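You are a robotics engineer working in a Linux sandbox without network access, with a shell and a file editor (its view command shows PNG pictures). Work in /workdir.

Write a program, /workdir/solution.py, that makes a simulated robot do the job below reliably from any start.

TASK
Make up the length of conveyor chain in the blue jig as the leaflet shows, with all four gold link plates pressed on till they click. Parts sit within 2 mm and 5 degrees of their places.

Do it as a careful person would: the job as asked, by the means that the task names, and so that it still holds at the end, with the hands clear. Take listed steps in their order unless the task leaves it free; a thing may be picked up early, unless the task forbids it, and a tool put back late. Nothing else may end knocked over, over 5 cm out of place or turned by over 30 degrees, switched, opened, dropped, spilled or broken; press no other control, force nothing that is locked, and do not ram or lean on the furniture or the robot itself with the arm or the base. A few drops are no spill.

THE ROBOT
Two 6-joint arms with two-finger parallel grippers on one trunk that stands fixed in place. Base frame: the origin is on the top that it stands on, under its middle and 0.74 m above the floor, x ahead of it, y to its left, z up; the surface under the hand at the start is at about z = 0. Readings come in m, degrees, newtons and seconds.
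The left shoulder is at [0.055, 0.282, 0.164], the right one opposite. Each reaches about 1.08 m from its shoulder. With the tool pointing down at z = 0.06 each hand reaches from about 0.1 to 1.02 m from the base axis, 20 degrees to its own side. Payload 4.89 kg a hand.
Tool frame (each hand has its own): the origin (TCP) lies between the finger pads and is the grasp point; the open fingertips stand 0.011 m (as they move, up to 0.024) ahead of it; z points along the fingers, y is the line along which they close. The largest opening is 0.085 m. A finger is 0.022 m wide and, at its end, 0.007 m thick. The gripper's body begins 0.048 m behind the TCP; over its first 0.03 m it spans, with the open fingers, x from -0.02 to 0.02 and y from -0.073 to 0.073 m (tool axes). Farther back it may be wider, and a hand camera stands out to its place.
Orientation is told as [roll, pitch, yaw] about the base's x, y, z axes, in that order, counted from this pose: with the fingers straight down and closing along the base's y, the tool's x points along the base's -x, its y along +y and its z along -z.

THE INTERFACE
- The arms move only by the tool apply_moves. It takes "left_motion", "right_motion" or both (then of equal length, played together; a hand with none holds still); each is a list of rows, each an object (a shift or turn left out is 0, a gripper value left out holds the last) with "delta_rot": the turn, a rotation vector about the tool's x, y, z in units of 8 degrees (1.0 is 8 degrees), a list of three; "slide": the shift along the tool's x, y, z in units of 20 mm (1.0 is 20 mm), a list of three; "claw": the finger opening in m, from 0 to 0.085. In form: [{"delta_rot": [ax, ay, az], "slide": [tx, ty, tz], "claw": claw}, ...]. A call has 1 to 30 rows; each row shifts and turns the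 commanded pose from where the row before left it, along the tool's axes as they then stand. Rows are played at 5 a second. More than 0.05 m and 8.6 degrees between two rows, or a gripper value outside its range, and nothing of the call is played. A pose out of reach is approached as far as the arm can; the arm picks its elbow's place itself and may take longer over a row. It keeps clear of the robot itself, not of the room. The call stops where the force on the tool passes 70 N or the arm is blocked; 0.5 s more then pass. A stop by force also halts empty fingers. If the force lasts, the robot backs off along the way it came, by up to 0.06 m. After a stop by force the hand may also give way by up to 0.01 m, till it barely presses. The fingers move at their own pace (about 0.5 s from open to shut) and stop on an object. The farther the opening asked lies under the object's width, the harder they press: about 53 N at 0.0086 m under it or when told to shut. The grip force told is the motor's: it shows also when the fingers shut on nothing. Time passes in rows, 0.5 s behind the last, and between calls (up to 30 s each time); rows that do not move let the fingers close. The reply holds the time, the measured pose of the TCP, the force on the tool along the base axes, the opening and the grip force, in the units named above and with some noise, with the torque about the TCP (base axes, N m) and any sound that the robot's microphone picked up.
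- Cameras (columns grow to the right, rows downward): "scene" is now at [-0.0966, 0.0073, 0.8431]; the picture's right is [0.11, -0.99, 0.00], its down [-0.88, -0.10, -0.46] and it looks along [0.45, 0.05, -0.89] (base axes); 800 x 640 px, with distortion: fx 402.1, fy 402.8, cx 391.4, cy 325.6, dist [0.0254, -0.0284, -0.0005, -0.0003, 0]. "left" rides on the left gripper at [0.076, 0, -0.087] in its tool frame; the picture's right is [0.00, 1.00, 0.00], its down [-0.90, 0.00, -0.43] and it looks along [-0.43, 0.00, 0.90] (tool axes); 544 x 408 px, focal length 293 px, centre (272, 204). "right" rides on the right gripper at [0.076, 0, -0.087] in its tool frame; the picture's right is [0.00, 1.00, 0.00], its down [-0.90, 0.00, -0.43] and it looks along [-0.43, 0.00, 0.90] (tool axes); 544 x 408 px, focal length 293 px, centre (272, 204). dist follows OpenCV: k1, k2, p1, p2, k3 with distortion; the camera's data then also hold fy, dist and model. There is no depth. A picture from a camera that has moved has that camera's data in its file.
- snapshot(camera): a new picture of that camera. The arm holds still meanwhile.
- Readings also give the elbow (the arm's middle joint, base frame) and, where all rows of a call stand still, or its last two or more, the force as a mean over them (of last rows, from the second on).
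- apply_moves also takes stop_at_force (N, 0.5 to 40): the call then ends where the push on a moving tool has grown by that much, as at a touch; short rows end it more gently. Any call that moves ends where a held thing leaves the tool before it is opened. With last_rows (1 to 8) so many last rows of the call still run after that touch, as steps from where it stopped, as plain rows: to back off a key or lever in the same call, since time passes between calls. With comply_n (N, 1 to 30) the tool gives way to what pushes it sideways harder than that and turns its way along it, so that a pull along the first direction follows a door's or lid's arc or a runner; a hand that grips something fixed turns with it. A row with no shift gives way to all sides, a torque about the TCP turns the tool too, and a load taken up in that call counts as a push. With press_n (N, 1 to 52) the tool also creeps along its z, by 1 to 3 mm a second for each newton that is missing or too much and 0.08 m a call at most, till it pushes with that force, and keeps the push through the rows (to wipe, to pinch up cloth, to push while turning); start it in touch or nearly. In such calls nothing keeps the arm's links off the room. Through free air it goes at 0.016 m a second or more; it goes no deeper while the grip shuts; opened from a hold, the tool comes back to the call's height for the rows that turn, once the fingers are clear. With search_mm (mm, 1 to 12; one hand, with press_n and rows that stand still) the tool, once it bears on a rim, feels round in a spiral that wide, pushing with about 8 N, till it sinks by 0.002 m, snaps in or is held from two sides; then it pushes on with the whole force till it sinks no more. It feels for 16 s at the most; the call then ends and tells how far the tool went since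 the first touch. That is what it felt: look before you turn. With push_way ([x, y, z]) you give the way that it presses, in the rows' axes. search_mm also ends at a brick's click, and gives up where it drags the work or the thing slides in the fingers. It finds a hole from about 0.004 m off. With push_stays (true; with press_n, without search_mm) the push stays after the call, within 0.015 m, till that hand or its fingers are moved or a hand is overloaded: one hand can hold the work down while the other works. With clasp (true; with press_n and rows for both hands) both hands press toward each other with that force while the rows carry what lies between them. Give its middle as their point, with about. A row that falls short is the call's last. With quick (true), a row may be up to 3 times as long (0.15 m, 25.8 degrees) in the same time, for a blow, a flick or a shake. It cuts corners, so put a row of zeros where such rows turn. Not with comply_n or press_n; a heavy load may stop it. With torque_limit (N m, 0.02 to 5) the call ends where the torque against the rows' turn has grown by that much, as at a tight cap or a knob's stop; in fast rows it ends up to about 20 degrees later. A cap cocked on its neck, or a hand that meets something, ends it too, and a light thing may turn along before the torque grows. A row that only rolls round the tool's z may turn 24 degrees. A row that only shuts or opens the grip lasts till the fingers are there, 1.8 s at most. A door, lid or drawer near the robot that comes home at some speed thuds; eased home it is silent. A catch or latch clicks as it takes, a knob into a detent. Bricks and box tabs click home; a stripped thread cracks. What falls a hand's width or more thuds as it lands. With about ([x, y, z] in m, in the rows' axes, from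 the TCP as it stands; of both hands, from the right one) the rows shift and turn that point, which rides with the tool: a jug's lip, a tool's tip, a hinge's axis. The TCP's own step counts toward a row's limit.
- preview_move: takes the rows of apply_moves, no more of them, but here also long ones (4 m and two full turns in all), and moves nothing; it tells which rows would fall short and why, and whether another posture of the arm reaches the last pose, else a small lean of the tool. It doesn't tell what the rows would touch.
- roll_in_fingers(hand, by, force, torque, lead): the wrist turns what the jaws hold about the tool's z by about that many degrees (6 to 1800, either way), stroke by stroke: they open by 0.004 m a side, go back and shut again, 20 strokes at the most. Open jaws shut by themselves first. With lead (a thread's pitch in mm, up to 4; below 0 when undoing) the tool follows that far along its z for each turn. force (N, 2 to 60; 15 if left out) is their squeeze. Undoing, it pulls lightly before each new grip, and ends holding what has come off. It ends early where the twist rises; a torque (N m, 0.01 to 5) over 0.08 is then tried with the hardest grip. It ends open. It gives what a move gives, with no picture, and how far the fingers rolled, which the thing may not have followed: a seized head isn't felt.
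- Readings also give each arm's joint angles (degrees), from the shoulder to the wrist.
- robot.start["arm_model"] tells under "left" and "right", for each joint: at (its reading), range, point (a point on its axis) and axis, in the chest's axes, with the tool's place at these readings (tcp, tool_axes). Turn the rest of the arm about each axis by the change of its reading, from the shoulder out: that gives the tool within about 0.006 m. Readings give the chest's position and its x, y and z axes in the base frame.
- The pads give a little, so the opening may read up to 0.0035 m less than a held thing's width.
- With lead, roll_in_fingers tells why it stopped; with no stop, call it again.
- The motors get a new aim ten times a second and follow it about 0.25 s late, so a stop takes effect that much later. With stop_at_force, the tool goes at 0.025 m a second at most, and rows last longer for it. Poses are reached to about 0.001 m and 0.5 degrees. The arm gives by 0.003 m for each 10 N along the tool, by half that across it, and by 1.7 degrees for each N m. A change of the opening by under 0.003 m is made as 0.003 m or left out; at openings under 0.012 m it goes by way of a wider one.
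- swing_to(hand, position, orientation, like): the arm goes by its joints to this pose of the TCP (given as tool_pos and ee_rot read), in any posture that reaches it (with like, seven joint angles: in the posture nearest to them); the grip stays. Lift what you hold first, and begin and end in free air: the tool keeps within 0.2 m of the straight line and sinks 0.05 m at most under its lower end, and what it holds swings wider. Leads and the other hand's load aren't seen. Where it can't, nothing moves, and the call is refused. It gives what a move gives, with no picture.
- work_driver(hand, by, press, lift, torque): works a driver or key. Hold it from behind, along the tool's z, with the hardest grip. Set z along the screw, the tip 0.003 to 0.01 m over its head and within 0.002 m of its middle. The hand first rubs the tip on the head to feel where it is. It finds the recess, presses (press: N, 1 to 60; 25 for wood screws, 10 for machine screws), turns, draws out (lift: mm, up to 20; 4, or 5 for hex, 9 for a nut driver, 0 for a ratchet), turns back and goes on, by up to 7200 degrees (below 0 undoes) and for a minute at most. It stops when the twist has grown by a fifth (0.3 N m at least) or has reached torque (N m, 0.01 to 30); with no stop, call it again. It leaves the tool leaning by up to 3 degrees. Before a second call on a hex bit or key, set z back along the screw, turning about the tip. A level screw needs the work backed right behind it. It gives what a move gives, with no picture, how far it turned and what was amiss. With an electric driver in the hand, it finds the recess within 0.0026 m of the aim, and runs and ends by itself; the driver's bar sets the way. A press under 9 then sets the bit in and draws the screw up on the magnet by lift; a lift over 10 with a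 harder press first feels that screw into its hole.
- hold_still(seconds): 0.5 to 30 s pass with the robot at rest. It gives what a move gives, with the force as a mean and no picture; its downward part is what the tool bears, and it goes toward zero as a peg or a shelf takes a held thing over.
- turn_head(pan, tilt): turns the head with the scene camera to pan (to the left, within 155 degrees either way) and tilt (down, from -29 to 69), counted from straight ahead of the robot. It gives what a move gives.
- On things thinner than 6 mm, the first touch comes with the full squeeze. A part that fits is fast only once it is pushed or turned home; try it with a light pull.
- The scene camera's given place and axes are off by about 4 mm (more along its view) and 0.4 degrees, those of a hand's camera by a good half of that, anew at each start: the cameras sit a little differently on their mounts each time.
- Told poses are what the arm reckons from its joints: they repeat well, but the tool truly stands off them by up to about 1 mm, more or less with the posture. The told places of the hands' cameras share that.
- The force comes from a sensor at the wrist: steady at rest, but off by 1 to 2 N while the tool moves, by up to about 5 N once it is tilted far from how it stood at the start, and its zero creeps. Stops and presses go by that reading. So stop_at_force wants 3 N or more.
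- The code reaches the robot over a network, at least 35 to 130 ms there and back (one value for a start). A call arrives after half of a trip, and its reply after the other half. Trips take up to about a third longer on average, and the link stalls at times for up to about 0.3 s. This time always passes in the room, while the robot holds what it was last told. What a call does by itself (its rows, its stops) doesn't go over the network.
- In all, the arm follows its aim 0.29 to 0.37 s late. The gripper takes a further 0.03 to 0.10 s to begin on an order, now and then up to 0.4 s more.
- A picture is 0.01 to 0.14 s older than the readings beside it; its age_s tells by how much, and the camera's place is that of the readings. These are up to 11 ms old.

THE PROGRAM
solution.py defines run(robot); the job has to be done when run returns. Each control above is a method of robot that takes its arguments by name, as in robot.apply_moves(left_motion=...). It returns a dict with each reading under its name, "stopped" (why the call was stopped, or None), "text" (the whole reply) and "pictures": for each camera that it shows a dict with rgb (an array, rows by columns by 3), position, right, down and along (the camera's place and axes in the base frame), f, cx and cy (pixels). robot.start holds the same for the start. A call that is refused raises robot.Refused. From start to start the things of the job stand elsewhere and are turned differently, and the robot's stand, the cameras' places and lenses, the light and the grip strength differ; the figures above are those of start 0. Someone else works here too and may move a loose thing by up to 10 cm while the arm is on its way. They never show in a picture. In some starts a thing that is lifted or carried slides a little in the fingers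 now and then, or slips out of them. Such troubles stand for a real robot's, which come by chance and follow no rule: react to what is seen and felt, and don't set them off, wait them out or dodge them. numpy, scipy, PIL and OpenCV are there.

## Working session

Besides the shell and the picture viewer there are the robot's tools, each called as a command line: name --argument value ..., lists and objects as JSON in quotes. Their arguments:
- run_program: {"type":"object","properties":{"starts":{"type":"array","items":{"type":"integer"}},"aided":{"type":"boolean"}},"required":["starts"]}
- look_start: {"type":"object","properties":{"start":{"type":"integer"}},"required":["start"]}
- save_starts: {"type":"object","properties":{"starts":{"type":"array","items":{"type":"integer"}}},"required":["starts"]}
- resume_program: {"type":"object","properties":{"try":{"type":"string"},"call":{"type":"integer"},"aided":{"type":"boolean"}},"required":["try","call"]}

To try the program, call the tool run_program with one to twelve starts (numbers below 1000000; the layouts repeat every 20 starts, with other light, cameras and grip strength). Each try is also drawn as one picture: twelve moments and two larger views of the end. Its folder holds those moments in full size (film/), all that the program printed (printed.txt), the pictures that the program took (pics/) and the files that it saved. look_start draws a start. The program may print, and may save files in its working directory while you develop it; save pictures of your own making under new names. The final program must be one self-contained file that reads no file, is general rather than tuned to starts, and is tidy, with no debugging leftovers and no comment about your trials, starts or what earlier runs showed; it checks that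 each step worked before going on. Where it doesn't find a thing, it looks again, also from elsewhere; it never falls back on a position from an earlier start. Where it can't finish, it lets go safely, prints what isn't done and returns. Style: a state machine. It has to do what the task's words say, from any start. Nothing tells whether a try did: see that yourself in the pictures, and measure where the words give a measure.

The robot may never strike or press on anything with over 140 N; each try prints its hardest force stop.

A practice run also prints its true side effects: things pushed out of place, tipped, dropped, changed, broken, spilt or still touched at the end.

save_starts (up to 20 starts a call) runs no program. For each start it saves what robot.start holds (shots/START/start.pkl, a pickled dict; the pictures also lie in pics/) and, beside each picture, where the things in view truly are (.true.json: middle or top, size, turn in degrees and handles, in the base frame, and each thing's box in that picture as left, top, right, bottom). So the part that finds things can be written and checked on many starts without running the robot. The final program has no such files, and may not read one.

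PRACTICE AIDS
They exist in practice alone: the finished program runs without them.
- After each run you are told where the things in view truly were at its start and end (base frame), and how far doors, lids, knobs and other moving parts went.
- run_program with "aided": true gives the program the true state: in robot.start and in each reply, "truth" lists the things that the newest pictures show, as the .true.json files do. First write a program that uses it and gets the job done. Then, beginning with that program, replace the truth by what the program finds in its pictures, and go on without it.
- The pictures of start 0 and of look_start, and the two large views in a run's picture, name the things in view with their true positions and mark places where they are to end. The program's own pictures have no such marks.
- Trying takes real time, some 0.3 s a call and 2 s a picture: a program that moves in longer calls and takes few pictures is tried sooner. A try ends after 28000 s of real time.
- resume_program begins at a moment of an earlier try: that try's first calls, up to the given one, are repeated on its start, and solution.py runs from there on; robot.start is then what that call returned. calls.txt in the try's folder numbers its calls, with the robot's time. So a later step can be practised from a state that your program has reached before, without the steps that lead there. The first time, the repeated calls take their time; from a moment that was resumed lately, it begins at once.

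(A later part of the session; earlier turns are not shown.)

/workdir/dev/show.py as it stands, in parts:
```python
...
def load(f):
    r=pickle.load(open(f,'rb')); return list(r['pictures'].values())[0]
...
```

```bash
cd /workdir; cat src/60_measure.py src/65_plans.py
```

```text
# ---------------------------------------------------------------------------------- measuring

SURE = 0.62


def best_of(fits):
    return max(fits, key=lambda fit: fit.score, default=Fit(np.eye(4), 0.0, 0))


def agree(sightings, mount, jig):
    """The camera's mount and the jig's pose that suit all sightings (view, fit) best, and the pixels
    by which these still differ."""
    level = frame((*jig[:2, 3], 0), (0, 0, yaw_of(jig)))
    points = [view.outline(JIG, fit.pose)[0] for view, fit in sightings]
    pixels = [view.project(carry(fit.pose, own)) for (view, fit), own in zip(sightings, points)]

    def misfit(step):
        misses = [0.15 * step / (3, 3, 3, 0.4, 0.4, 0.4, 50, 50, 1, 0.2, 0.2, 10)]
        for (view, _), own, seen in zip(sightings, points, pixels):
            view.pose = view.tool @ mount @ twist(step[:6])
            misses.append((view.project(carry(level @ twist(step[6:]), own)) - seen).ravel() / len(own) ** 0.5)
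        return np.concatenate(misses)

    step = least_squares(misfit, np.zeros(12), diff_step=1e-4, x_scale=1.0).x
    return mount @ twist(step[:6]), level @ twist(step[6:]), np.linalg.norm(misfit(step)) / len(sightings) ** 0.5


def calibrate(cell, arm, jig):
    """Look at the jig from all round, and solve for its pose and for where the camera truly sits."""
    stations = [jig @ frame((along, 0, HOVER), (0, lean, 90 + turn)) @ FINGERS_DOWN
                for along, turn, lean in ((0, 0, 0), (0, 0, -30), (0.1, 90, 0), (-0.1, -90, 0), (0, 180, 0))]
    sightings = []
    for station in sorted(stations, key=lambda pose: -arm.inward * arm.roll(pose)):
        if cell.travel(arm, station, claw=0.085):
            view = arm.look()
            guesses = view.sweep(JIG, [jig], 0.025, keep=3)
            sightings.append((view, best_of(view.fit(JIG, guess, (5, 5, 5, 2, 2, 2)) for guess in guesses)))
    for _ in range(3):
        clear = [(view, fit) for view, fit in sightings if fit.score > SURE]
        if len(clear) < 3:
            raise Setback(f"the {arm.hand} camera did not get a clear sight of the jig")
        mount, jig, discord = agree(clear, arm.mount, jig)
        print("calib", arm.hand, untwist(inverse(arm.mount) @ mount), jig[:3, 3] / MM, f"{yaw_of(jig):.2f} {discord:.2f}", np.array([fit.score for _, fit in sightings]))  # DBG
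        for view, _ in sightings:
            view.pose = view.tool @ mount
        sightings = [(view, view.fit(JIG, jig, (2, 2, 2, 1, 1, 1))) for view, _ in sightings]
    for view, fit in sightings:  # DBG
        dbg("jig", view, JIG, fit, jig)  # DBG
    if discord > 1.5:
        raise Setback(f"the {arm.hand} camera's sights of the jig do not agree")
    arm.mount, arm.jig = mount, jig


LYING_FLAT = (3, 3, 0.5, 0.2, 0.2, 6)
LYING_ANYHOW = (8, 8, 8, 15, 15, 15)


def shape_of(kind, pose):
    return (SHAPES if tilt_of(pose) < 20 else TUMBLED_SHAPES)[kind]


def face_up(kind, pose):
    """Roller links and link plates are the same either way up; take them as lying face up."""
    if kind in THICKNESS and pose[2, 2] < 0:
        return pose @ frame((0, 0, THICKNESS[kind]), (180, 0, 0))
    return pose


def find_flat(view, kind, spot, levels):
    """The best fit of a part that stands upright near the spot, on one of the levels."""
    turns = range(0, 360 if kind == "carrier link" else 180, 6)
    guesses = [frame((*spot, level), (0, 0, turn)) for level in levels for turn in turns]
    return best_of(view.fit(SHAPES[kind], guess, LYING_FLAT) for guess in view.sweep(SHAPES[kind], guesses, 0.035, keep=6))


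def find_anyhow(view, kind, spot, radius, levels):
    """Fits of a part that lies near the spot in any attitude, with its lowest point near the levels."""
    rolls = range(0, {"carrier link": 331, "pin link": 181}.get(kind, 91), 30)
    ups = [frame(rpy=(roll, pitch, 0))[2, :3] for roll in rolls for pitch in (0, -24, 24)] + TUMBLES[kind]
    fits = []
    for level in levels:
        guesses = [frame((*spot, level), (0, 0, turn)) @ rest
                   for rest in [resting(kind, up) for up in ups] for turn in range(0, 360, 12)]
        for guess in view.sweep(TUMBLED_SHAPES[kind], guesses, radius, 2 * MM, keep=24):
            guess = face_up(kind, guess)
            fits.append(view.fit(shape_of(kind, guess), guess, LYING_ANYHOW, reaches=(7, 5, 4, 3, 2, 1.5)))
    return fits


def find_in_hand(view, kind, grip, held):
    """How a part sits in the fingers; it may have slid or swung between the pads."""
    pads = view.tool @ frame((0, 0, fingertip_reach(grip.width) - 0.008))
    shape, slack = SHAPES[kind], (2, 0.5, 2, 0.5, 4, 2)
    fit = view.fit(shape, view.tool @ held, slack, pads)
    if fit.score < 0.7:
        slides = [pads @ twist((dx, 0, dz, 0, swing, 0)) @ inverse(pads) @ view.tool @ held
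                  for dx, dz, swing in product((-6, -3, 0, 3, 6), (-3, 0, 3, 6, 9), (-16, -8, 0, 8, 16))]
        rough = sorted((view.fit(shape, guess, slack, pads, (4,)) for guess in slides), key=lambda fit: -fit.score)
        fit = best_of([fit] + [view.fit(shape, guess.pose, slack, pads) for guess in rough[:6]])
    return fit

# ---------------------------------------------------------------------------------- planning a pick

LOOK_OVER = 0.06
SWING_HEIGHT = 0.14


@dataclass(eq=False)
class Plan:
    """Which arm takes a part by which grip; `landing` is where it is set down, if not in the jig."""
    cost: float
    arm: Arm
    grip: Grip
    landing: np.ndarray = None


def over(grasp):
    """The pose from which a part is looked at for the last time and the fingers go down."""
    return at_height(grasp, max(HOVER, grasp[2, 3] + (LOOK_OVER if tilt_of(grasp) < 160 else 0.035)))


def placing_plans(cell, seat, part):
    """Ways to take an upright part straight to its seat."""
    plans = []
    for grip, arm in product(PLACING_GRIPS[seat.kind], cell.arms):
        grasp = part @ grip.hold
        plans.append(Plan(grip.cost + cell.effort(arm, [over(grasp), grasp, shifted(grasp, dz=CARRY)])
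                          + min(cell.crowding(arm, [pose @ grip.hold]) for pose in seat.poses(arm.jig)), arm, grip))
    return sorted((plan for plan in plans if plan.cost < np.inf), key=lambda plan: plan.cost)


def headroom(arm, pose, clutter):
    """The gap that the arm, but for its fingers, keeps from the table and from what lies on it."""
    body = arm.body(pose, check=False)[SHOULDER_BEADS:-len(FINGERS)]
    return min((body[:, 2] - body[:, 3]).min(), gap_between(body, clutter))


def landing_for(cell, arm, start, hold, rest, spots, clutter):
    """The nearest pose on one of the free spots in which a held part can be set down, or None."""
    landings = [frame((*spot, arm.jig[2, 3]), (0, 0, turn)) @ rest for spot in spots for turn in range(0, 360, 45)]
    landings.sort(key=lambda pose: np.linalg.norm(untwist(inverse(start) @ pose @ hold) * (1, 1, 1, 3, 3, 3)))
    for landing in landings:
        tool = landing @ hold
        if headroom(arm, tool, clutter) > 0.004 and cell.crowding(arm, [tool, at_height(tool, SWING_HEIGHT)]) < 0.2:
            return landing
    return None


def turning_plans(cell, table, kind, part, floor):
    """Ways to stand a tumbled part up: leaning one way to take it and the other way to set it down.
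    Where one swing won't do, it is laid on its side first, or just brought out into the open."""
    clutter, spots = table.clutter(part[:2, 3]), table.free_spots(part[:2, 3])
    rests = [(0, resting(kind, UP))] + [(0, resting(kind, -UP))] * (kind == "roller link")
    rests += [(20 if part[2, :3] @ up > 0.8 else 10, resting(kind, up)) for up in TUMBLES[kind][:1]]
    rests += [(20, resting(kind, part[2, :3]))]
    swings = []
    for grip, (rank, rest) in product(TURNING_GRIPS[kind], rests):
        leans = 180 - tilt_of(part @ grip.hold), 180 - tilt_of(rest @ grip.hold)
        lowest = min(grip.lowest(part) - floor, grip.lowest(rest))
        if max(leans) < 68 and lowest > 0.0005:
            swings.append((rank + max(leans) / 20 + 0.5 * (grip.width > 0.05), grip, rest))
    for cost, grip, rest in sorted(swings, key=lambda swing: swing[0]):
        grasp = part @ grip.hold
        for arm in cell.arms:
            if headroom(arm, grasp, clutter) > 0.004 and cell.crowding(arm, [over(grasp), grasp]) < 3:
                landing = landing_for(cell, arm, grasp, grip.hold, rest, spots, clutter)
                if landing is not None:
                    yield Plan(cost, arm, grip, landing)
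```

```bash
cd /workdir; cat src/70_job.py; cat dev/build.sh dev/dbg.py dev/t10.py dev/t6.py dev/core.py
```

```text
# ---------------------------------------------------------------------------------- the job

SETBACKS_PER_PART = 8
TRIES_PER_GRIP = 3
MATERIAL = {"carrier link": "steel", "pin link": "steel", "roller link": "black", "link plate": "gold"}


class Job:
    """The state machine: each state is a method that returns the next state, or None at the end.
    A state that meets trouble raises a Setback, which leads to `recover`."""

    def __init__(self, robot):
        self.robot = robot
        self.cell = Cell(robot)
        self.seats = seats_in_order()
        self.seat = self.seats[0]
        self.arm = self.cell.arms[0]
        self.jig = self.table = None
        self.leads, self.misses = [], []
        self.lead = self.part = self.plan = self.held = self.goal = self.lost_at = None
        self.tries = 0

    def run(self):
        state = self.rise
        while state:
            if state.__name__ in ("locate", "survey"):  # DBG
                print(f"[{self.arm.reply['time']}] {state.__name__} {self.seat}")  # DBG
            try:
                state = state()
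            except (Setback, self.robot.Refused) as trouble:
                print(f"{self.seat}: {trouble}")
                self.seat.setbacks += 1
                state = self.recover if self.seat.setbacks < SETBACKS_PER_PART + 4 else None
        missing = [str(seat) for seat in self.seats if not seat.filled]
        print("Not done: " + ", ".join(missing) if missing else "The chain is made up, with all four plates clicked on.")

    # helpers

    @property
    def floor(self):
        """The table's height as the arm in use reckons it."""
        return self.arm.jig[2, 3]

    @property
    def play(self):
        """The opening that lets the fingers pass the part."""
        return self.plan.grip.width + (0.008 if self.plan.landing is None else 0.016)

    @property
    def assembly(self):
        """The jig with the parts that are in it."""
        return Group([(JIG, np.eye(4))] + [(SHAPES[seat.kind], seat.pose(np.eye(4))) for seat in self.seats if seat.filled])

    def holding(self):
        return self.held is not None and self.arm.squeeze > 10 and self.arm.opening > 0.004

    def look(self):
        return self.arm.look([(self.assembly, self.arm.jig)])

    def view_from_above(self, spot, height):
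        """Bring whichever hand has room over the spot, and take a picture."""
        options = [(cost, arm, tool_pose((*spot, height), arm.heading(spot) + turn) @ frame((aside, 0, 0)))
                   for arm in self.cell.arms for turn in range(-135, 136, 45)
                   for cost, aside in ((0, -0.025), (1, -0.06), (1, 0.06))]
        options = [(cost + self.cell.effort(arm, [pose]), arm, pose) for cost, arm, pose in options]
        for _, arm, pose in sorted(options, key=lambda option: option[0])[:12]:
            if self.cell.travel(arm, pose, claw=0.085):
                self.arm = arm
                return self.look()
        raise self.miss("no hand has room to look there")

    def jig_error(self, view, part):
        """How far the jig lies off its reckoned pose in this view, which has the part in front of it."""
        jig, around = self.arm.jig, frame(self.seat.pose(self.arm.jig)[:3, 3])
        screens = view.screens
        view.screens = [*screens, (SHAPES[self.seat.kind], part)]
        fit = view.fit(self.assembly, jig, (1.5, 1.5, 0.7, 0.3, 0.3, 0.3), around, (3, 2, 1.5, 1.5))
        dbg("seat", view, self.assembly, fit)  # DBG
        print("  seat off", untwist(inverse(self.goal) @ fit.pose @ inverse(jig) @ self.goal))  # DBG
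        view.screens = screens
        return fit.pose @ inverse(jig) if fit.score > 0.55 else np.eye(4)

    def miss(self, why):
        self.misses.append(self.lead)
        return Setback(why)

    # getting ready

    def rise(self):
        for arm in self.cell.arms:
            arm.go(at_height(arm.aim, max(arm.aim[2, 3], 0.34)), within=0.008)
        return self.survey

    def survey(self):
        self.robot.turn_head(pan=0, tilt=66)
        self.cell.park_both()
        view = View(self.robot.snapshot(camera="scene")["pictures"]["scene"])
        self.table = TableMap(view, self.cell.spheres())
        self.cell.solids = self.table.solids()
        if self.jig is None:
            fit = best_of(view.fit(JIG, guess, (10, 10, 0.5, 0.2, 0.2, 3)) for guess in self.table.jig_guesses())
            if fit.score < SURE:
                raise Setback("the jig is not to be seen")
            self.jig = fit.pose
        self.leads = self.table.leads(self.jig)
        print([(l.kind[:3], *np.round(l.spot * 1000).astype(int).tolist(), l.doubt) for l in self.leads])  # DBG
        return self.calibrate

    def calibrate(self):
        for arm in self.cell.arms[::-1]:
            if arm.jig is None:
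                self.arm = arm
                calibrate(self.cell, arm, self.jig)
        return self.choose

    # one part after the other

    def choose(self):
        self.seat = next((seat for seat in self.seats if not seat.filled), self.seats[-1])
        if self.seat.filled:
            return self.finish
        kind, home = self.seat.kind, self.seat.pose(self.jig)[:2, 3]

        def doubt(lead):
            missed = sum(np.linalg.norm(miss.spot - lead.spot) < 0.03 for miss in self.misses)
            return lead.doubt + (lead.kind != kind) + missed + np.linalg.norm(lead.spot - home)

        leads = [lead for lead in self.leads if MATERIAL[lead.kind] == MATERIAL[kind]]
        if not leads:
            raise Setback("no such part is to be seen")
        self.lead = min(leads, key=doubt)
        return self.locate

    def locate(self):
        kind, spot = self.seat.kind, self.lead.spot
        view = self.view_from_above(spot, 0.11)
        levels = [self.floor + level for level in ((REST_TOP, 0) if kind == "link plate" else (0,))]
        fit = best_of(find_resting(view, kind, spot, 0.035, levels, [UP], LYING_FLAT))
        dbg("locate", view, SHAPES[kind], fit)  # DBG
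        if fit.score < 0.72:
            fit = best_of([fit, *find_resting(view, kind, spot, 0.035, [self.floor], TUMBLES[kind], (3, 3, 1, 2, 2, 6))])
            dbg("tumbled", view, shape_of(kind, fit.pose), fit)  # DBG
        if fit.score < SURE:
            raise self.miss("it does not lie where it seemed to")
        if kind == "pin link" and any(view.fit(shape_of("carrier link", fit.pose), fit.pose @ turn, LYING_FLAT).score > SURE + 0.1
                                      for turn in (np.eye(4), HALF_TURN)):
            raise self.miss("that is a carrier link")
        self.part = fit.pose
        return self.approach

    def approach(self):
        kind = self.seat.kind
        direct = placing_plans(self.cell, self.seat, self.part) if tilt_of(self.part) < 30 else []
        for self.plan in chain(direct, islice(turning_plans(self.cell, self.table, kind, self.part, self.floor), 12)):
            grasp = self.part @ self.plan.grip.hold
            if self.cell.travel(self.plan.arm, over(grasp), [grasp], claw=0.085):
                self.arm = self.plan.arm
                break
        else:
            raise self.miss("no hand has room to take it")
        print(f"  grip {self.plan.cost:.1f}", self.arm.hand, round(self.plan.grip.width, 4), round(180 - tilt_of(grasp)), None if self.plan.landing is None else (self.plan.landing[:3, 3], round(tilt_of(self.plan.landing)), round(180 - tilt_of(self.plan.landing @ self.plan.grip.hold))))  # DBG
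        view, shape = self.look(), shape_of(kind, self.part)
        slack = LYING_FLAT if tilt_of(self.part) < 1.5 else (3, 3, 1, 2, 2, 4)
        fit = best_of(view.fit(shape, guess, slack) for guess in [self.part, *view.sweep(shape, [self.part], 0.006, keep=2)])
        dbg("approach", view, shape, fit, self.part)  # DBG
        if fit.score < SURE - 0.07:
            raise self.miss("it is no longer where it was")
        self.part = fit.pose
        return self.pick

    def pick(self):
        arm, grip = self.arm, self.plan.grip
        grasp = self.part @ grip.hold
        arm.grip(self.play)
        start = arm.aim[2, 3] - grasp[2, 3]
        if arm.lower(grasp, (start - 0.008, start - 0.016, 0.004)):
            raise self.miss("the fingers met something on the way down")
        if self.seat.kind == "link plate":
            arm.lower(grasp, [-0.004], pace=0.001, touch=4)
        else:
            arm.lower(grasp, [0], pace=0.002)
        arm.grip(0)
        print("  gripped", arm.opening, arm.squeeze, untwist(inverse(grasp) @ arm.pose))  # DBG
        if abs(arm.opening + 0.001 - grip.width) > 0.004:
            raise self.miss("the fingers did not get hold of it")
        self.held, self.tries = inverse(grip.hold), 0
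        self.leads = [lead for lead in self.leads if lead is not self.lead]
        if self.plan.landing is not None:
            arm.go(at_height(arm.aim, SWING_HEIGHT), pace=0.02)
            return self.set_down
        arm.go(shifted(arm.aim, dz=max(CARRY - self.part[2, 3], 0.02)), pace=0.02)
        return self.bring

    def set_down(self):
        arm, landing = self.arm, self.plan.landing
        tool = landing @ inverse(self.held)
        if not self.cell.travel(arm, at_height(tool, SWING_HEIGHT), [tool]):
            raise Setback("there is no room to set it down")
        arm.go(shifted(tool, dz=0.03))
        if not arm.lower(tool, [0.006]):
            arm.lower(tool, [-0.012], pace=0.002, touch=4)
        print("  landed", untwist(inverse(tool) @ arm.pose), arm.force)  # DBG
        self.held = None
        arm.grip(self.play)
        arm.go(at_height(arm.aim, 0.12), pace=0.02)
        self.lead = Lead(landing[:2, 3], self.seat.kind)
        self.leads.append(self.lead)
        return self.locate if self.seat.setbacks < SETBACKS_PER_PART else self.finish

    def bring(self):
        arm, seat = self.arm, self.seat
        for self.goal in sorted(seat.poses(arm.jig), key=lambda pose: self.cell.effort(arm, [pose @ inverse(self.held)])):
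            home = self.goal @ inverse(self.held)
            if self.cell.travel(arm, shifted(home, dz=CARRY - seat.z), [home]):
                return self.align
        raise Setback("the hand has no room over the jig")

    def align(self):
        """Measure the part in the fingers and the jig under it in one picture."""
        view = self.arm.look()
        fit = find_in_hand(view, self.seat.kind, self.plan.grip, self.held)
        dbg("held", view, SHAPES[self.seat.kind], fit, view.tool @ self.held)  # DBG
        if fit.score < 0.5:
            raise Setback("it is not to be made out in the fingers")
        self.held = inverse(view.tool) @ fit.pose
        self.goal = self.jig_error(view, fit.pose) @ self.goal
        return self.insert

    def insert(self):
        arm, seat = self.arm, self.seat
        home = self.goal @ inverse(self.held)
        pocket = MATERIAL[seat.kind] == "steel"
        mouth, near_enough = (0.007, 0.002) if pocket else (JIG_TOP + PIN_HEIGHT - seat.z, 0.004)
        arm.heard.clear()
        arm.go(shifted(home, dz=CARRY - seat.z))
        if arm.lower(home, (mouth + 0.009, mouth + 0.006, mouth + 0.003)):
            raise Setback("it met something on the way down")
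        off = untwist(inverse(self.goal) @ arm.pose @ self.held)  # DBG
        arm.sink(home[2, 3] - 0.002, touch=10)
        print("  mouth", off[[0, 1, 3, 4, 5]], "down", untwist(inverse(self.goal) @ arm.pose @ self.held)[:3], arm.force)  # DBG
        if arm.pose[2, 3] - home[2, 3] > near_enough:
            arm.search()
            arm.sink(home[2, 3] - 0.003, touch=6)
            print("  search", untwist(inverse(self.goal) @ arm.pose @ self.held), arm.force)  # DBG
        if arm.pose[2, 3] - home[2, 3] > near_enough or not self.holding():
            raise Setback("it did not go in")
        self.held, seat.delivered, seat.clicked = None, True, bool(arm.heard)
        arm.grip(self.play)
        if seat.kind == "link plate" and not seat.clicked:
            arm.go(shifted(arm.aim, dz=0.014))
            return self.press
        arm.go(at_height(arm.aim, HOVER + 0.012), pace=0.02)
        return self.check

    def press(self):
        """Push the part home with the fingertips, which pass on either side of the pins."""
        arm, seat = self.arm, self.seat
        height = PLATE_THICK if seat.kind == "link plate" else ROLLER_HEIGHT
        top = self.goal @ frame((0, 0, height + fingertip_reach(0.012))) @ FINGERS_DOWN
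        top = max((top, top @ HALF_TURN), key=lambda pose: pose[:3, 0] @ arm.aim[:3, 0])
        arm.go(at_height(top, arm.aim[2, 3]), claw=0.012)
        arm.heard.clear()
        arm.lower(top, (0.009, 0.006, -0.004), pace=0.002)
        print("  touched", untwist(inverse(top) @ arm.pose), arm.force)  # DBG
        while not arm.heard and arm.force[2] < 54 and top[2, 3] - arm.aim[2, 3] < 0.028:
            if arm.move(shifted(arm.aim, dz=-0.004), pace=0.002):
                break
        print("  pressed", arm.heard, untwist(inverse(top) @ arm.pose), arm.force, arm.opening, (arm.pose[2, 3] - arm.aim[2, 3]) / MM)  # DBG
        seat.clicked |= bool(arm.heard)
        arm.go(at_height(arm.aim, HOVER + 0.012), pace=0.02)
        return self.check

    def check(self):
        arm, seat = self.arm, self.seat
        arm.grip(0.085)
        view = arm.look()
        self.goal = max(seat.poses(arm.jig), key=lambda pose: pose[:3, 0] @ self.goal[:3, 0])
        self.goal = self.jig_error(view, self.goal) @ self.goal
        view.screens.append((self.assembly, arm.jig))
        fit = view.fit(SHAPES[seat.kind], self.goal, (1, 1, 1, 1, 1, 2))
        dbg("placed", view, SHAPES[seat.kind], fit, self.goal)  # DBG
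        off = np.abs(untwist(inverse(self.goal) @ fit.pose))
        if fit.score < 0.5 or off[:3].max() > 1.6 or off[3:].max() > 4:
            seat.delivered = False
            raise Setback("it does not sit right")
        if seat.kind == "link plate" and not seat.clicked:
            seat.delivered = False
            raise Setback("it has not clicked")
        seat.filled = True
        return self.choose

    # troubles and endings

    def recover(self):
        """Get the hand into free air, then carry on from wherever things stand."""
        arm, seat = self.arm, self.seat
        spent = seat.setbacks >= SETBACKS_PER_PART
        if self.holding():
            arm.go(shifted(arm.aim, dz=max(CARRY - (arm.aim @ self.held)[2, 3], 0)), pace=0.01)
            self.tries += 1
            if self.plan.landing is None and self.tries < TRIES_PER_GRIP and not spent:
                return self.bring
            return self.put_aside
        if self.held is not None:
            self.lost_at, self.held = arm.pose[:2, 3], None
            print("LOST at", arm.pose[:3, 3] / MM, arm.reply["time"])  # DBG
        if arm.aim[2, 3] < HOVER + 0.01:
            arm.grip(min(arm.opening + 0.008 * (arm.squeeze > 10), 0.085))
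            arm.go(at_height(arm.aim, HOVER + 0.012), pace=0.02)
        if spent:
            return self.finish
        return self.check if seat.delivered and not seat.filled else self.survey

    def put_aside(self):
        """Choose a free spot for the part in the fingers."""
        arm, here = self.arm, self.lead.spot
        rest = resting(self.seat.kind, UP if self.plan.landing is None else self.plan.landing[2, :3])
        spots = self.table.free_spots(here)
        landing = landing_for(self.cell, arm, arm.aim, inverse(self.held), rest,
                              spots[max(self.tries - TRIES_PER_GRIP, 0):], self.table.clutter(here))
        self.plan.landing = frame((*here, self.floor)) @ rest if landing is None else landing
        return self.set_down

    def finish(self):
        self.cell.park_both()
        return None


def run(robot):
    import contextlib  # DBG
    with open("log.txt", "w") as log, contextlib.redirect_stdout(log):  # DBG
        Job(robot).run()  # DBG
    print("".join(l[:100].rstrip() + "\n" for l in open("log.txt") if not l.startswith(("  ", "[", "calib")))[-600:]); return  # DBG
    Job(robot).run()
#!/bin/bash
# usage: build.sh [extra files...]
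cd /workdir; cat $(ls src/*.py | sort) "$@" > solution.py; python -m py_compile solution.py && wc -l solution.py


np.set_printoptions(precision=2, suppress=True, linewidth=200)
DBG_N = [0]


def dbg(tag, view, shape, fit, ref=None):
    DBG_N[0] += 1
    print(f"  #{DBG_N[0]} {tag} score {fit.score:.2f} n {fit.count} at", fit.pose[:3, 3] / MM, f"yaw {yaw_of(fit.pose):.1f} tilt {tilt_of(fit.pose):.1f}",
          "" if ref is None else untwist(inverse(ref) @ fit.pose))
    im = view.image[..., ::-1]
    im = cv2.resize(np.clip(im * 130 / np.percentile(im, 70), 0, 255).astype(np.uint8), None, fx=2, fy=2, interpolation=cv2.INTER_CUBIC)
    P, T = view.outline(shape, fit.pose)
    c = view.size / 2
    if len(P):
        px, n, o, s = view.edges_near(fit.pose, P, T, 1.5)
        c = (px.min(0) + px.max(0)) / 2
        for u, a, b in zip(px, o, s):
            cv2.circle(im, tuple(np.round((u + .5) * 2 - .5).astype(int)), 1, (0, 255, 0) if abs(a) < .75 and b > 1.2 * view.faint else (0, 0, 255), -1)
    if isinstance(shape, Shape) and shape is not JIG and fit.score > 0.5:
        x, y = ((np.clip(c, 100, view.size - 100) - 100) * 2).astype(int)
        im = im[y:y + 400, x:x + 400]
    else:
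        im = cv2.resize(im, (533, 400), interpolation=cv2.INTER_AREA)
    im = np.ascontiguousarray(im[::-1, ::-1])
    cv2.putText(im, f"{DBG_N[0]} {tag} {fit.score:.2f}", (5, 18), 0, 0.6, (0, 255, 255), 2)
    cv2.imwrite(f"d{DBG_N[0]:03d}_{tag}.jpg", im)
from core import *
import time
run,kind,x,y=sys.argv[1],sys.argv[2],float(sys.argv[3]),float(sys.argv[4])
jig=frame((.26,.1413,-.0003),(0,0,-90)); err=twist([-1.84,-2.74,.07,.07,.16,.22])
ims=[]
for n in sys.argv[5:]:
    v=hview(glob.glob(f'/workdir/runs/{run}/pics/{int(n):03d}_*.png')[0],err); v.screens.append((Group([(JIG,np.eye(4))]),jig))
    t=time.time(); f=find_flat(v,kind,(x,y),[0]); print('flat',f.score,time.time()-t)
    t=time.time(); F=sorted(find_anyhow(v,kind,(x,y),.08,[0,.016]),key=lambda f:-f.score); print(time.time()-t)
    for f in F[:5]: print(round(f.score,2),f.count,f.pose[:3,3]*1000,round(yaw_of(f.pose)),round(tilt_of(f.pose)))
    ims.append(draw(v,[(shape_of(kind,F[0].pose),F[0].pose)],crop=200))
cv2.imwrite('/workdir/dev/a.png',np.hstack(ims))
from core import *
import time
class Fake:
    def __init__(s,n): s.start=pickle.load(open(f'/workdir/shots/{n}/start.pkl','rb'))
def truth(n):
    T={}
    for f in glob.glob(f'/workdir/shots/{n}/pics/*.true.json'):
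        for t in json.load(open(f))['things']: T[(t['name'],*t['centre'])]=t
    return list(T.values())
def leaf(t):
    R=frame((*t['centre'][:2],0),(0,0,t['yaw'])); w=R[:2,0]; fr=-R[:2,1]; p=R[:2,3]+fr*0.0965
    lean=unit(np.array([*fr,.5]))
    return np.array([[*lean,lean[:2]@p],[0,0,1,.27],[*w,0,w@p+.215],[*-w,0,-w@p+.215]])
def part_pose(t): 
    P=frame((*t['centre'][:2],t['foot_top_z'][0]),(0,0,t['yaw']))
    return P@frame((0,-0.023,0)) if t['name']=='carrier link' else P
if __name__=='__main__':
  for n in range(20):
    c=Cell(Fake(n)); T=truth(n)
    c.solids=[leaf(t) for t in T if t['name']=='leaflet']+[np.array([[-1,0,0,-0.78]])]
    for t in T:
        if t['name'] not in GRIPS: continue
        P=part_pose(t); best={}
        for g in GRIPS[t['name']]:
            for a in c.arms:
                for flip in (0,180):
                    G=g.tool(P,flip); gap,pan=c.room_for(a,[G,at_height(G,HOVER),shifted(G,dz=CARRY)])
                    if gap>best.get(abs(g.lean),(-2,))[0]: best[abs(g.lean)]=(round(float(gap),3),a.hand,flip,pan)
            if best[0][0]>=0.025: break
        if best[0][0]<0.025: print(n,t['name'],t['centre'],t['yaw'],best)
import glob,pickle,json,sys
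sys.path.insert(0,'/workdir/dev')
exec(compile(''.join(open(f).read() for f in sorted(glob.glob('/workdir/src/*.py'))),'core_src','exec'))
from mont import mont
np.set_printoptions(precision=2,suppress=True,linewidth=170)
def pic(path):
    if path.endswith('pkl'): return list(pickle.load(open(path,'rb'))['pictures'].values())[0]
    d=json.load(open(path[:-4]+'.json')); d['rgb']=cv2.imread(path)[...,::-1].copy(); return d
NOM=np.eye(4); NOM[:3,:3]=np.array([[0,1,0],[-.9027,0,-.4303],[-.4303,0,.9027]]).T; NOM[:3,3]=[.076,0,-.087]
def hview(path,err=np.eye(4),opening=0.085):
    v=View(pic(path)); v.tool=v.pose@inverse(NOM); v.pose=v.pose@err; v.screens=[(finger_shape(opening),v.tool)]; return v
def draw(v,items,sc=2,crop=None,gain=None):
    im=v.image[...,::-1]; im=np.clip(im*(gain or 130/np.percentile(im,70)),0,255).astype(np.uint8)
    im=cv2.resize(im,None,fx=sc,fy=sc,interpolation=cv2.INTER_CUBIC); allp=[]
    for sh,pose in items:
        P,T=v.outline(sh,pose)
        if len(P)==0: continue
        px,n,o,s=v.edges_near(pose,P,T,1.5); allp.append(px)
        for u,a,b in zip(px,o,s): cv2.circle(im,tuple(np.round((u+.5)*sc-.5).astype(int)),1,(0,255,0) if abs(a)<.75 and b>1.2*v.faint else (0,0,255),-1)
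    if crop and allp:
        c=np.vstack(allp); c=(c.min(0)+c.max(0))/2; c=np.clip(c,crop/2,v.size-crop/2); x,y=((c-crop/2)*sc).astype(int); im=im[y:y+crop*sc,x:x+crop*sc]
    return np.ascontiguousarray(im[::-1,::-1] if v.size[0]<600 else im)
```

```bash
cd /workdir/dev; python t10.py 013_start4 "carrier link" 0.29 -0.06 103 190 199 225 233
```

```text
flat 0.5729221146163636 0.40859484672546387
6.414195775985718
0.9 204 [294.84 -41.5   16.93] -8 167
0.9 204 [294.86 -41.5   16.93] -8 167
0.9 202 [294.82 -41.52  17.  ] -8 166
0.85 190 [294.88 -40.5   12.46] 172 12
0.72 210 [294.83 -40.4   11.81] 172 10
flat 0.4808669372040309 0.3548696041107178
5.776224374771118
0.95 75 [199.86  26.01  53.53] -120 45
0.64 71 [245.19  38.    15.86] 136 38
0.63 82 [214.63  34.91  36.91] -120 41
0.62 44 [231.48  22.66  28.24] 132 38
0.61 91 [229.53   5.19  28.91] 116 42
flat 0.5798910947946149 0.27112865447998047
5.999764442443848
0.91 204 [295.16 -41.49  16.94] -8 167
0.91 203 [295.15 -41.49  16.96] -8 167
0.9 205 [295.17 -41.47  16.88] -8 167
0.89 191 [295.2  -40.58  12.71] 172 12
0.78 183 [294.61 -42.09  20.07] -10 165
flat 0.4878400460104437 0.24976539611816406
6.504741907119751
0.93 93 [202.24  25.19  51.05] -117 45
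0.79 102 [233.94 -84.05  50.29] -16 54
0.69 75 [245.59  38.27  15.75] 134 38
0.65 65 [228.25  31.71  28.62] 125 38
0.62 66 [227.72  15.33  29.97] 121 39
flat 0.5802440771084774 0.37958216667175293
6.381278991699219
0.9 204 [295.08 -41.33  16.73] -8 167
0.9 202 [295.05 -41.36  16.84] -8 167
0.9 205 [295.08 -41.34  16.75] -8 167
0.9 191 [295.08 -40.44  12.58] 172 12
0.85 188 [295.06 -40.43  12.37] 172 11
```

View /workdir/start0/pics/000_scene.png

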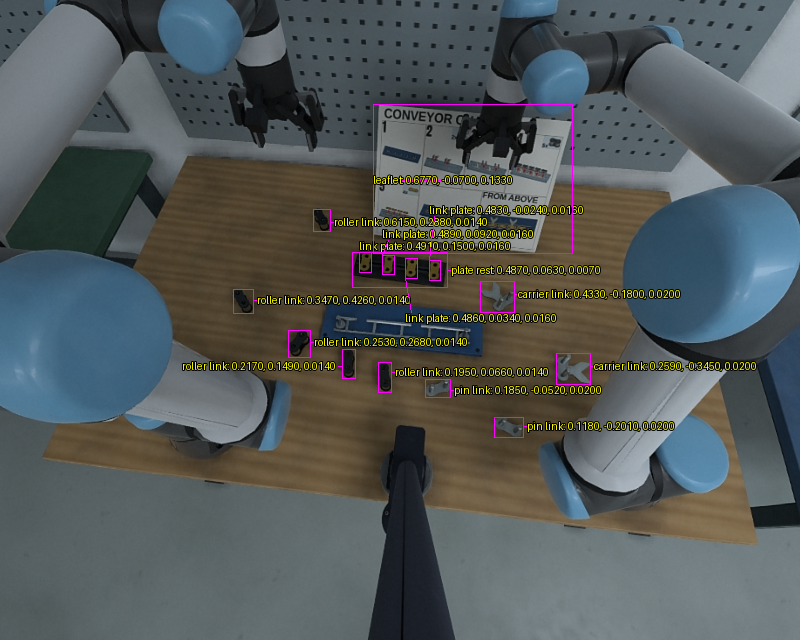

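View /workdir/dev/a.png

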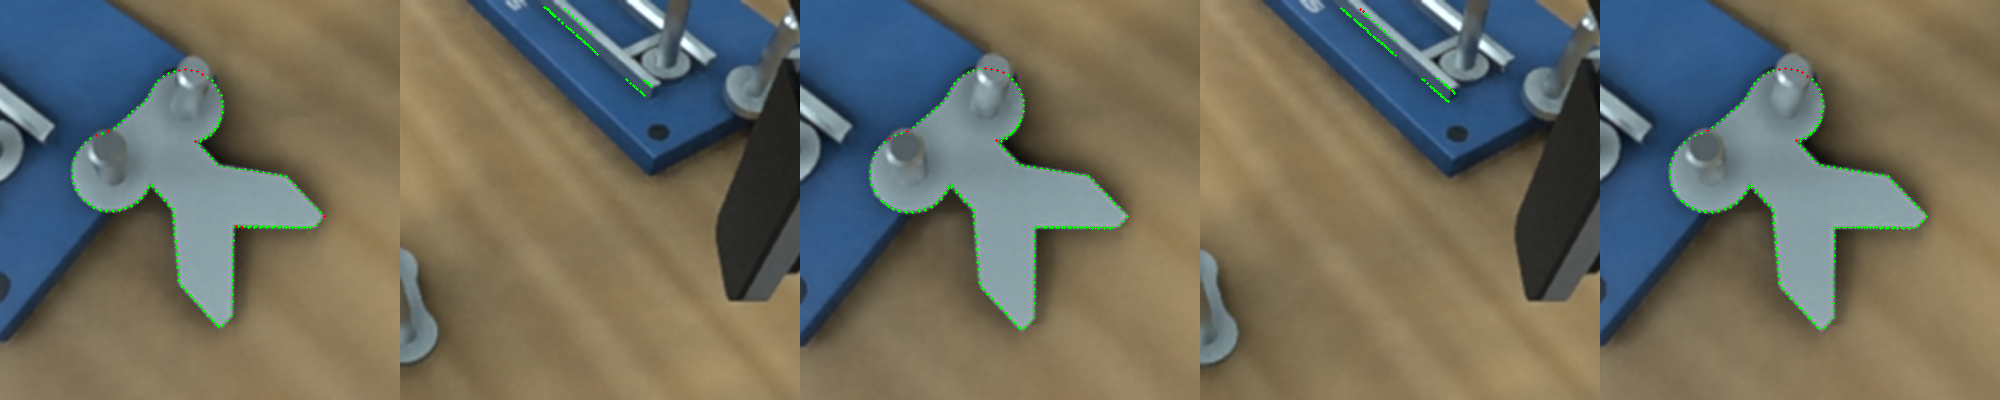

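```bash
cd /workdir; python - <<'E'
import json,glob
d=json.load(open(glob.glob('shots/4/pics/*scene*.true.json')[0]))
for t in d['things']:
    if t['name'] not in ('roller link','link plate','pin link','carrier link'): print(t)
print([t for t in d['things'] if t['name']=='link plate'][0])
E
ls runs/012_start1 | head -20; grep -h "mouth\|pressed\|touched\|gripped" runs/012_start3/log.txt | cut -c1-150 | tail -28; cat dev/st.py dev/dm.py dev/m_d.py
```

```text
{'name': 'link plate', 'centre': [0.438, 0.257, 0.016], 'size': [0.057, 0.024, 0.004], 'yaw': -5.0, 'tilt': 0, 'foot_top_z': [0.014, 0.018], 'box': [327, 289, 341, 307]}
calls.txt
d001_jig.jpg
d002_jig.jpg
d003_jig.jpg
d004_jig.jpg
d005_jig.jpg
d006_jig.jpg
d007_jig.jpg
d008_jig.jpg
d009_jig.jpg
d010_jig.jpg
d011_locate.jpg
d012_tumbled.jpg
d013_locate.jpg
d014_approach.jpg
d015_held.jpg
d016_seat.jpg
d017_seat.jpg
d018_placed.jpg
d019_locate.jpg
  mouth [-0.01 -0.08  0.1  -0.21  0.03] down [-0.01  0.23 -0.55] [-0.5  0.3  3.7]
  gripped 0.0219 53.6 [ 0.19  0.36  0.27  0.06 -0.39  0.14]
  mouth [-0.08 -0.15  0.12  0.01 -0.29] down [ 0.23 -0.23  0.97] [-2.9 -0.9  8. ]
  gripped 0.0219 53.7 [ 0.25  0.21 -0.33 -0.22 -0.29 -0.01]
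  mouth [ 0.04 -0.26  0.03  0.12  0.09] down [-0.52  0.07  0.24] [-1.7  0.9  6.1]
  gripped 0.0219 54.0 [-0.1   0.18  0.59 -0.12 -0.12 -0.28]
  mouth [ 0.66 -0.24  0.01 -0.1   0.2 ] down [ 0.89  0.1  -0.1 ] [-1.2  1.1  7.6]
  gripped 0.0219 53.8 [ 0.27 -0.19 -0.4   0.18 -0.02  0.27]
  mouth [ 0.09  0.   -0.21  0.14  0.09] down [-0.07  0.3   0.07] [-1.4  1.4  5.3]
  gripped 0.0219 53.0 [ 0.46 -0.58  0.37 -0.14 -0.05  0.04]
  mouth [ 0.17  0.29  0.03 -0.22 -0.12] down [0.33 0.75 2.13] [-0.7  1.1 -0.7]
  gripped 0.0231 53.7 [-0.05 -0.07 -0.31 -0.09  0.08  0.08]
  gripped 0.0236 54.0 [-0.08 -0.06 -0.39  0.1  -0.   -0.27]
  mouth [-0.27  0.43 -0.24 -0.13  0.01] down [0.85 0.82 0.41] [-3.5 -3.8 11.4]
  touched [ 0.31  0.2  -1.98  0.02 -0.15  0.01] [-0.2  0.9 -0.4]
  pressed ['snap'] [ 0.21  0.29 -0.48 -0.08 -0.05 -0.09] [-4.8 -4.9 25.4] 0.0128 10.500000000000009
  gripped 0.0216 53.9 [ 0.06 -0.01 -0.49  0.2  -0.11  0.28]
  mouth [-0.15  0.28  0.23 -0.23  0.13] down [-0.14  0.7   2.12] [-0.8  0.1 -0.3]
  touched [-0.14 -0.01 -2.5  -0.19 -0.09 -0.23] [-0.2  0.7 -0.1]
  pressed ['snap'] [-0.45 -0.33 -0.61 -0.29 -0.09 -0.23] [-6.8 -5.6 37. ] 0.0124 14.100000000000016
  gripped 0.0219 54.0 [-0.21  0.18 -0.37  0.    0.09 -0.11]
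  mouth [-0.36  0.17  0.1  -0.16  0.18] down [0.3  0.96 1.26] [-2.3 -0.6  6. ]
  touched [-0.11  0.56 -1.87 -0.07  0.07  0.19] [-0.1  0.7 -0.3]
  pressed ['snap'] [-0.21  0.25 -0.47  0.13  0.07  0.19] [-6.1 -6.5 36.9] 0.0124 14.600000000000016
  gripped 0.0216 53.7 [ 0.23  0.33 -0.37 -0.1  -0.   -0.25]
  mouth [ 0.38  0.4   0.02  0.02 -0.07] down [0.47 0.75 1.82] [-1.3 -0.1 -0.2]
  touched [ 0.33  0.33 -2.17 -0.1  -0.25 -0.15] [-1.1  0.2  0. ]
  pressed ['snap'] [ 0.23  0.02 -0.57 -0.2  -0.05 -0.25] [-8.2 -3.7 28. ] 0.0124 10.400000000000006
import sys,re,glob,numpy as np
for run in sys.argv[1:]:
  for d in sorted(glob.glob(f'/workdir/runs/{run}*')):
    L=open(d+'/log.txt').read()
    num=lambda s:[float(x) for x in re.findall(r'-?\d+\.?\d*',s)]
    sc={t:[float(x) for x in re.findall(rf' {t} score (\S+)',L)] for t in('locate','approach','held','seat','placed')}
    pl=np.abs([num(x) for x in re.findall(r' placed .*(\[.*\])\n',L)] or [[0]*6]).max(0)
    so=np.abs([num(x) for x in re.findall(r'seat off (.*)',L)] or [[0]*6]).max(0)
    dn=np.abs([num(x) for x in re.findall(r'down (\[.*?\])',L)] or [[0]*3]).max(0)
    print(d.split('/')[-1],' '.join(f'{t[:3]} {min(v or [0]):.2f}' for t,v in sc.items()),'placed',pl[[0,1,2,5]],'seat',so[:3],'down',dn,'search',L.count('  search'),'snap',L.count("['snap']")-L.count("pressed ['snap']"),'press',[round(num(x)[8]) for x in re.findall(r'pressed \[.*?\] (.*)',L)])
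import sys,glob,cv2,numpy as np
run,cols,sc=sys.argv[1],int(sys.argv[2]),float(sys.argv[3])
fs=[]
for a in sys.argv[4:]:
    fs+=sorted(glob.glob(f'/workdir/runs/{run}/d{int(a):03d}_*.jpg' if a.isdigit() else f'/workdir/runs/{run}/d*_{a}.jpg'))
ims=[cv2.resize(cv2.imread(f),None,fx=sc,fy=sc,interpolation=cv2.INTER_AREA) for f in fs]
rows=[np.hstack(ims[i:i+cols]) for i in range(0,len(ims),cols)]
w=max(r.shape[1] for r in rows)
cv2.imwrite('/workdir/dev/a.png',np.vstack([np.pad(r,((0,0),(0,w-r.shape[1]),(0,0))) for r in rows]))

def run(robot):
    import contextlib
    NOM=frame((0.076,0,-0.087)); NOM[:3,:3]=np.array([[0,1,0],[-.9027,0,-.4303],[-.4303,0,.9027]]).T
    job=Job(robot)
    with open("log.txt","w") as log, contextlib.redirect_stdout(log):
        job.rise(); job.survey(); job.calibrate()
    for arm in job.cell.arms:
        st=[(0,t,.085) for t in (-135,-90,-45,0,45,90,135,180)]+[(a,90,.085) for a in (-.12,-.06,.06,.12)]+[(0,0,.13),(0,0,.06)]
        for a,t,z in st:
            if not job.cell.travel(arm,arm.jig@frame((a,0,z),(0,0,90+t))@FINGERS_DOWN): continue
            r=robot.snapshot(camera=arm.hand)
            T0=arm.pose; arm.play([{}]); T=arm.pose
            v=View(r["pictures"][arm.hand],arm.mount_error,[(finger_shape(.085),T)])
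            C=v.told@inverse(NOM)
            f=v.fit(JIG,arm.jig,(2,2,2,.3,.3,.3),frame(T[:3,3]*(1,1,0)))
            ec=(carry(f.pose@inverse(arm.jig),T[:3,3]*(1,1,0))-T[:3,3]*(1,1,0))/MM
            print(arm.hand[0],a,t,z,"cam-tool",(C[:3,3]-T[:3,3])/MM,untwist(inverse(T)@C)[3:],"e_cam",ec,"snap-last",np.abs(T[:3,3]-T0[:3,3]).max().round(4), file=open('d.txt','a'))
```

```bash
cd /workdir; python - <<'E'
import json,glob,collections
c=collections.Counter(); ex={}
for f in glob.glob('shots/*/pics/*.true.json'):
    d=json.load(open(f))
    for t in d['things']: c[t['name']]+=1; ex[t['name']]=t
print(c); print([k for k in d if k!='things'])
for k in ex:
    if 'link' not in k: print(ex[k])
E
```

```text
Counter({'roller link': 291, 'link plate': 240, 'carrier link': 117, 'pin link': 117, 'leaflet': 57, 'plate rest': 57})
['time_s']
{'name': 'leaflet', 'centre': [0.695, 0.122, 0.133], 'size': [0.42, 0.193, 0.265], 'yaw': -85.0, 'tilt': 0, 'foot_top_z': [0.0, 0.265], 'box': [0, 121, 186, 349]}
{'name': 'plate rest', 'centre': [0.467, -0.022, 0.007], 'size': [0.23, 0.072, 0.014], 'yaw': -83.0, 'tilt': 0, 'foot_top_z': [0.0, 0.014]}
```

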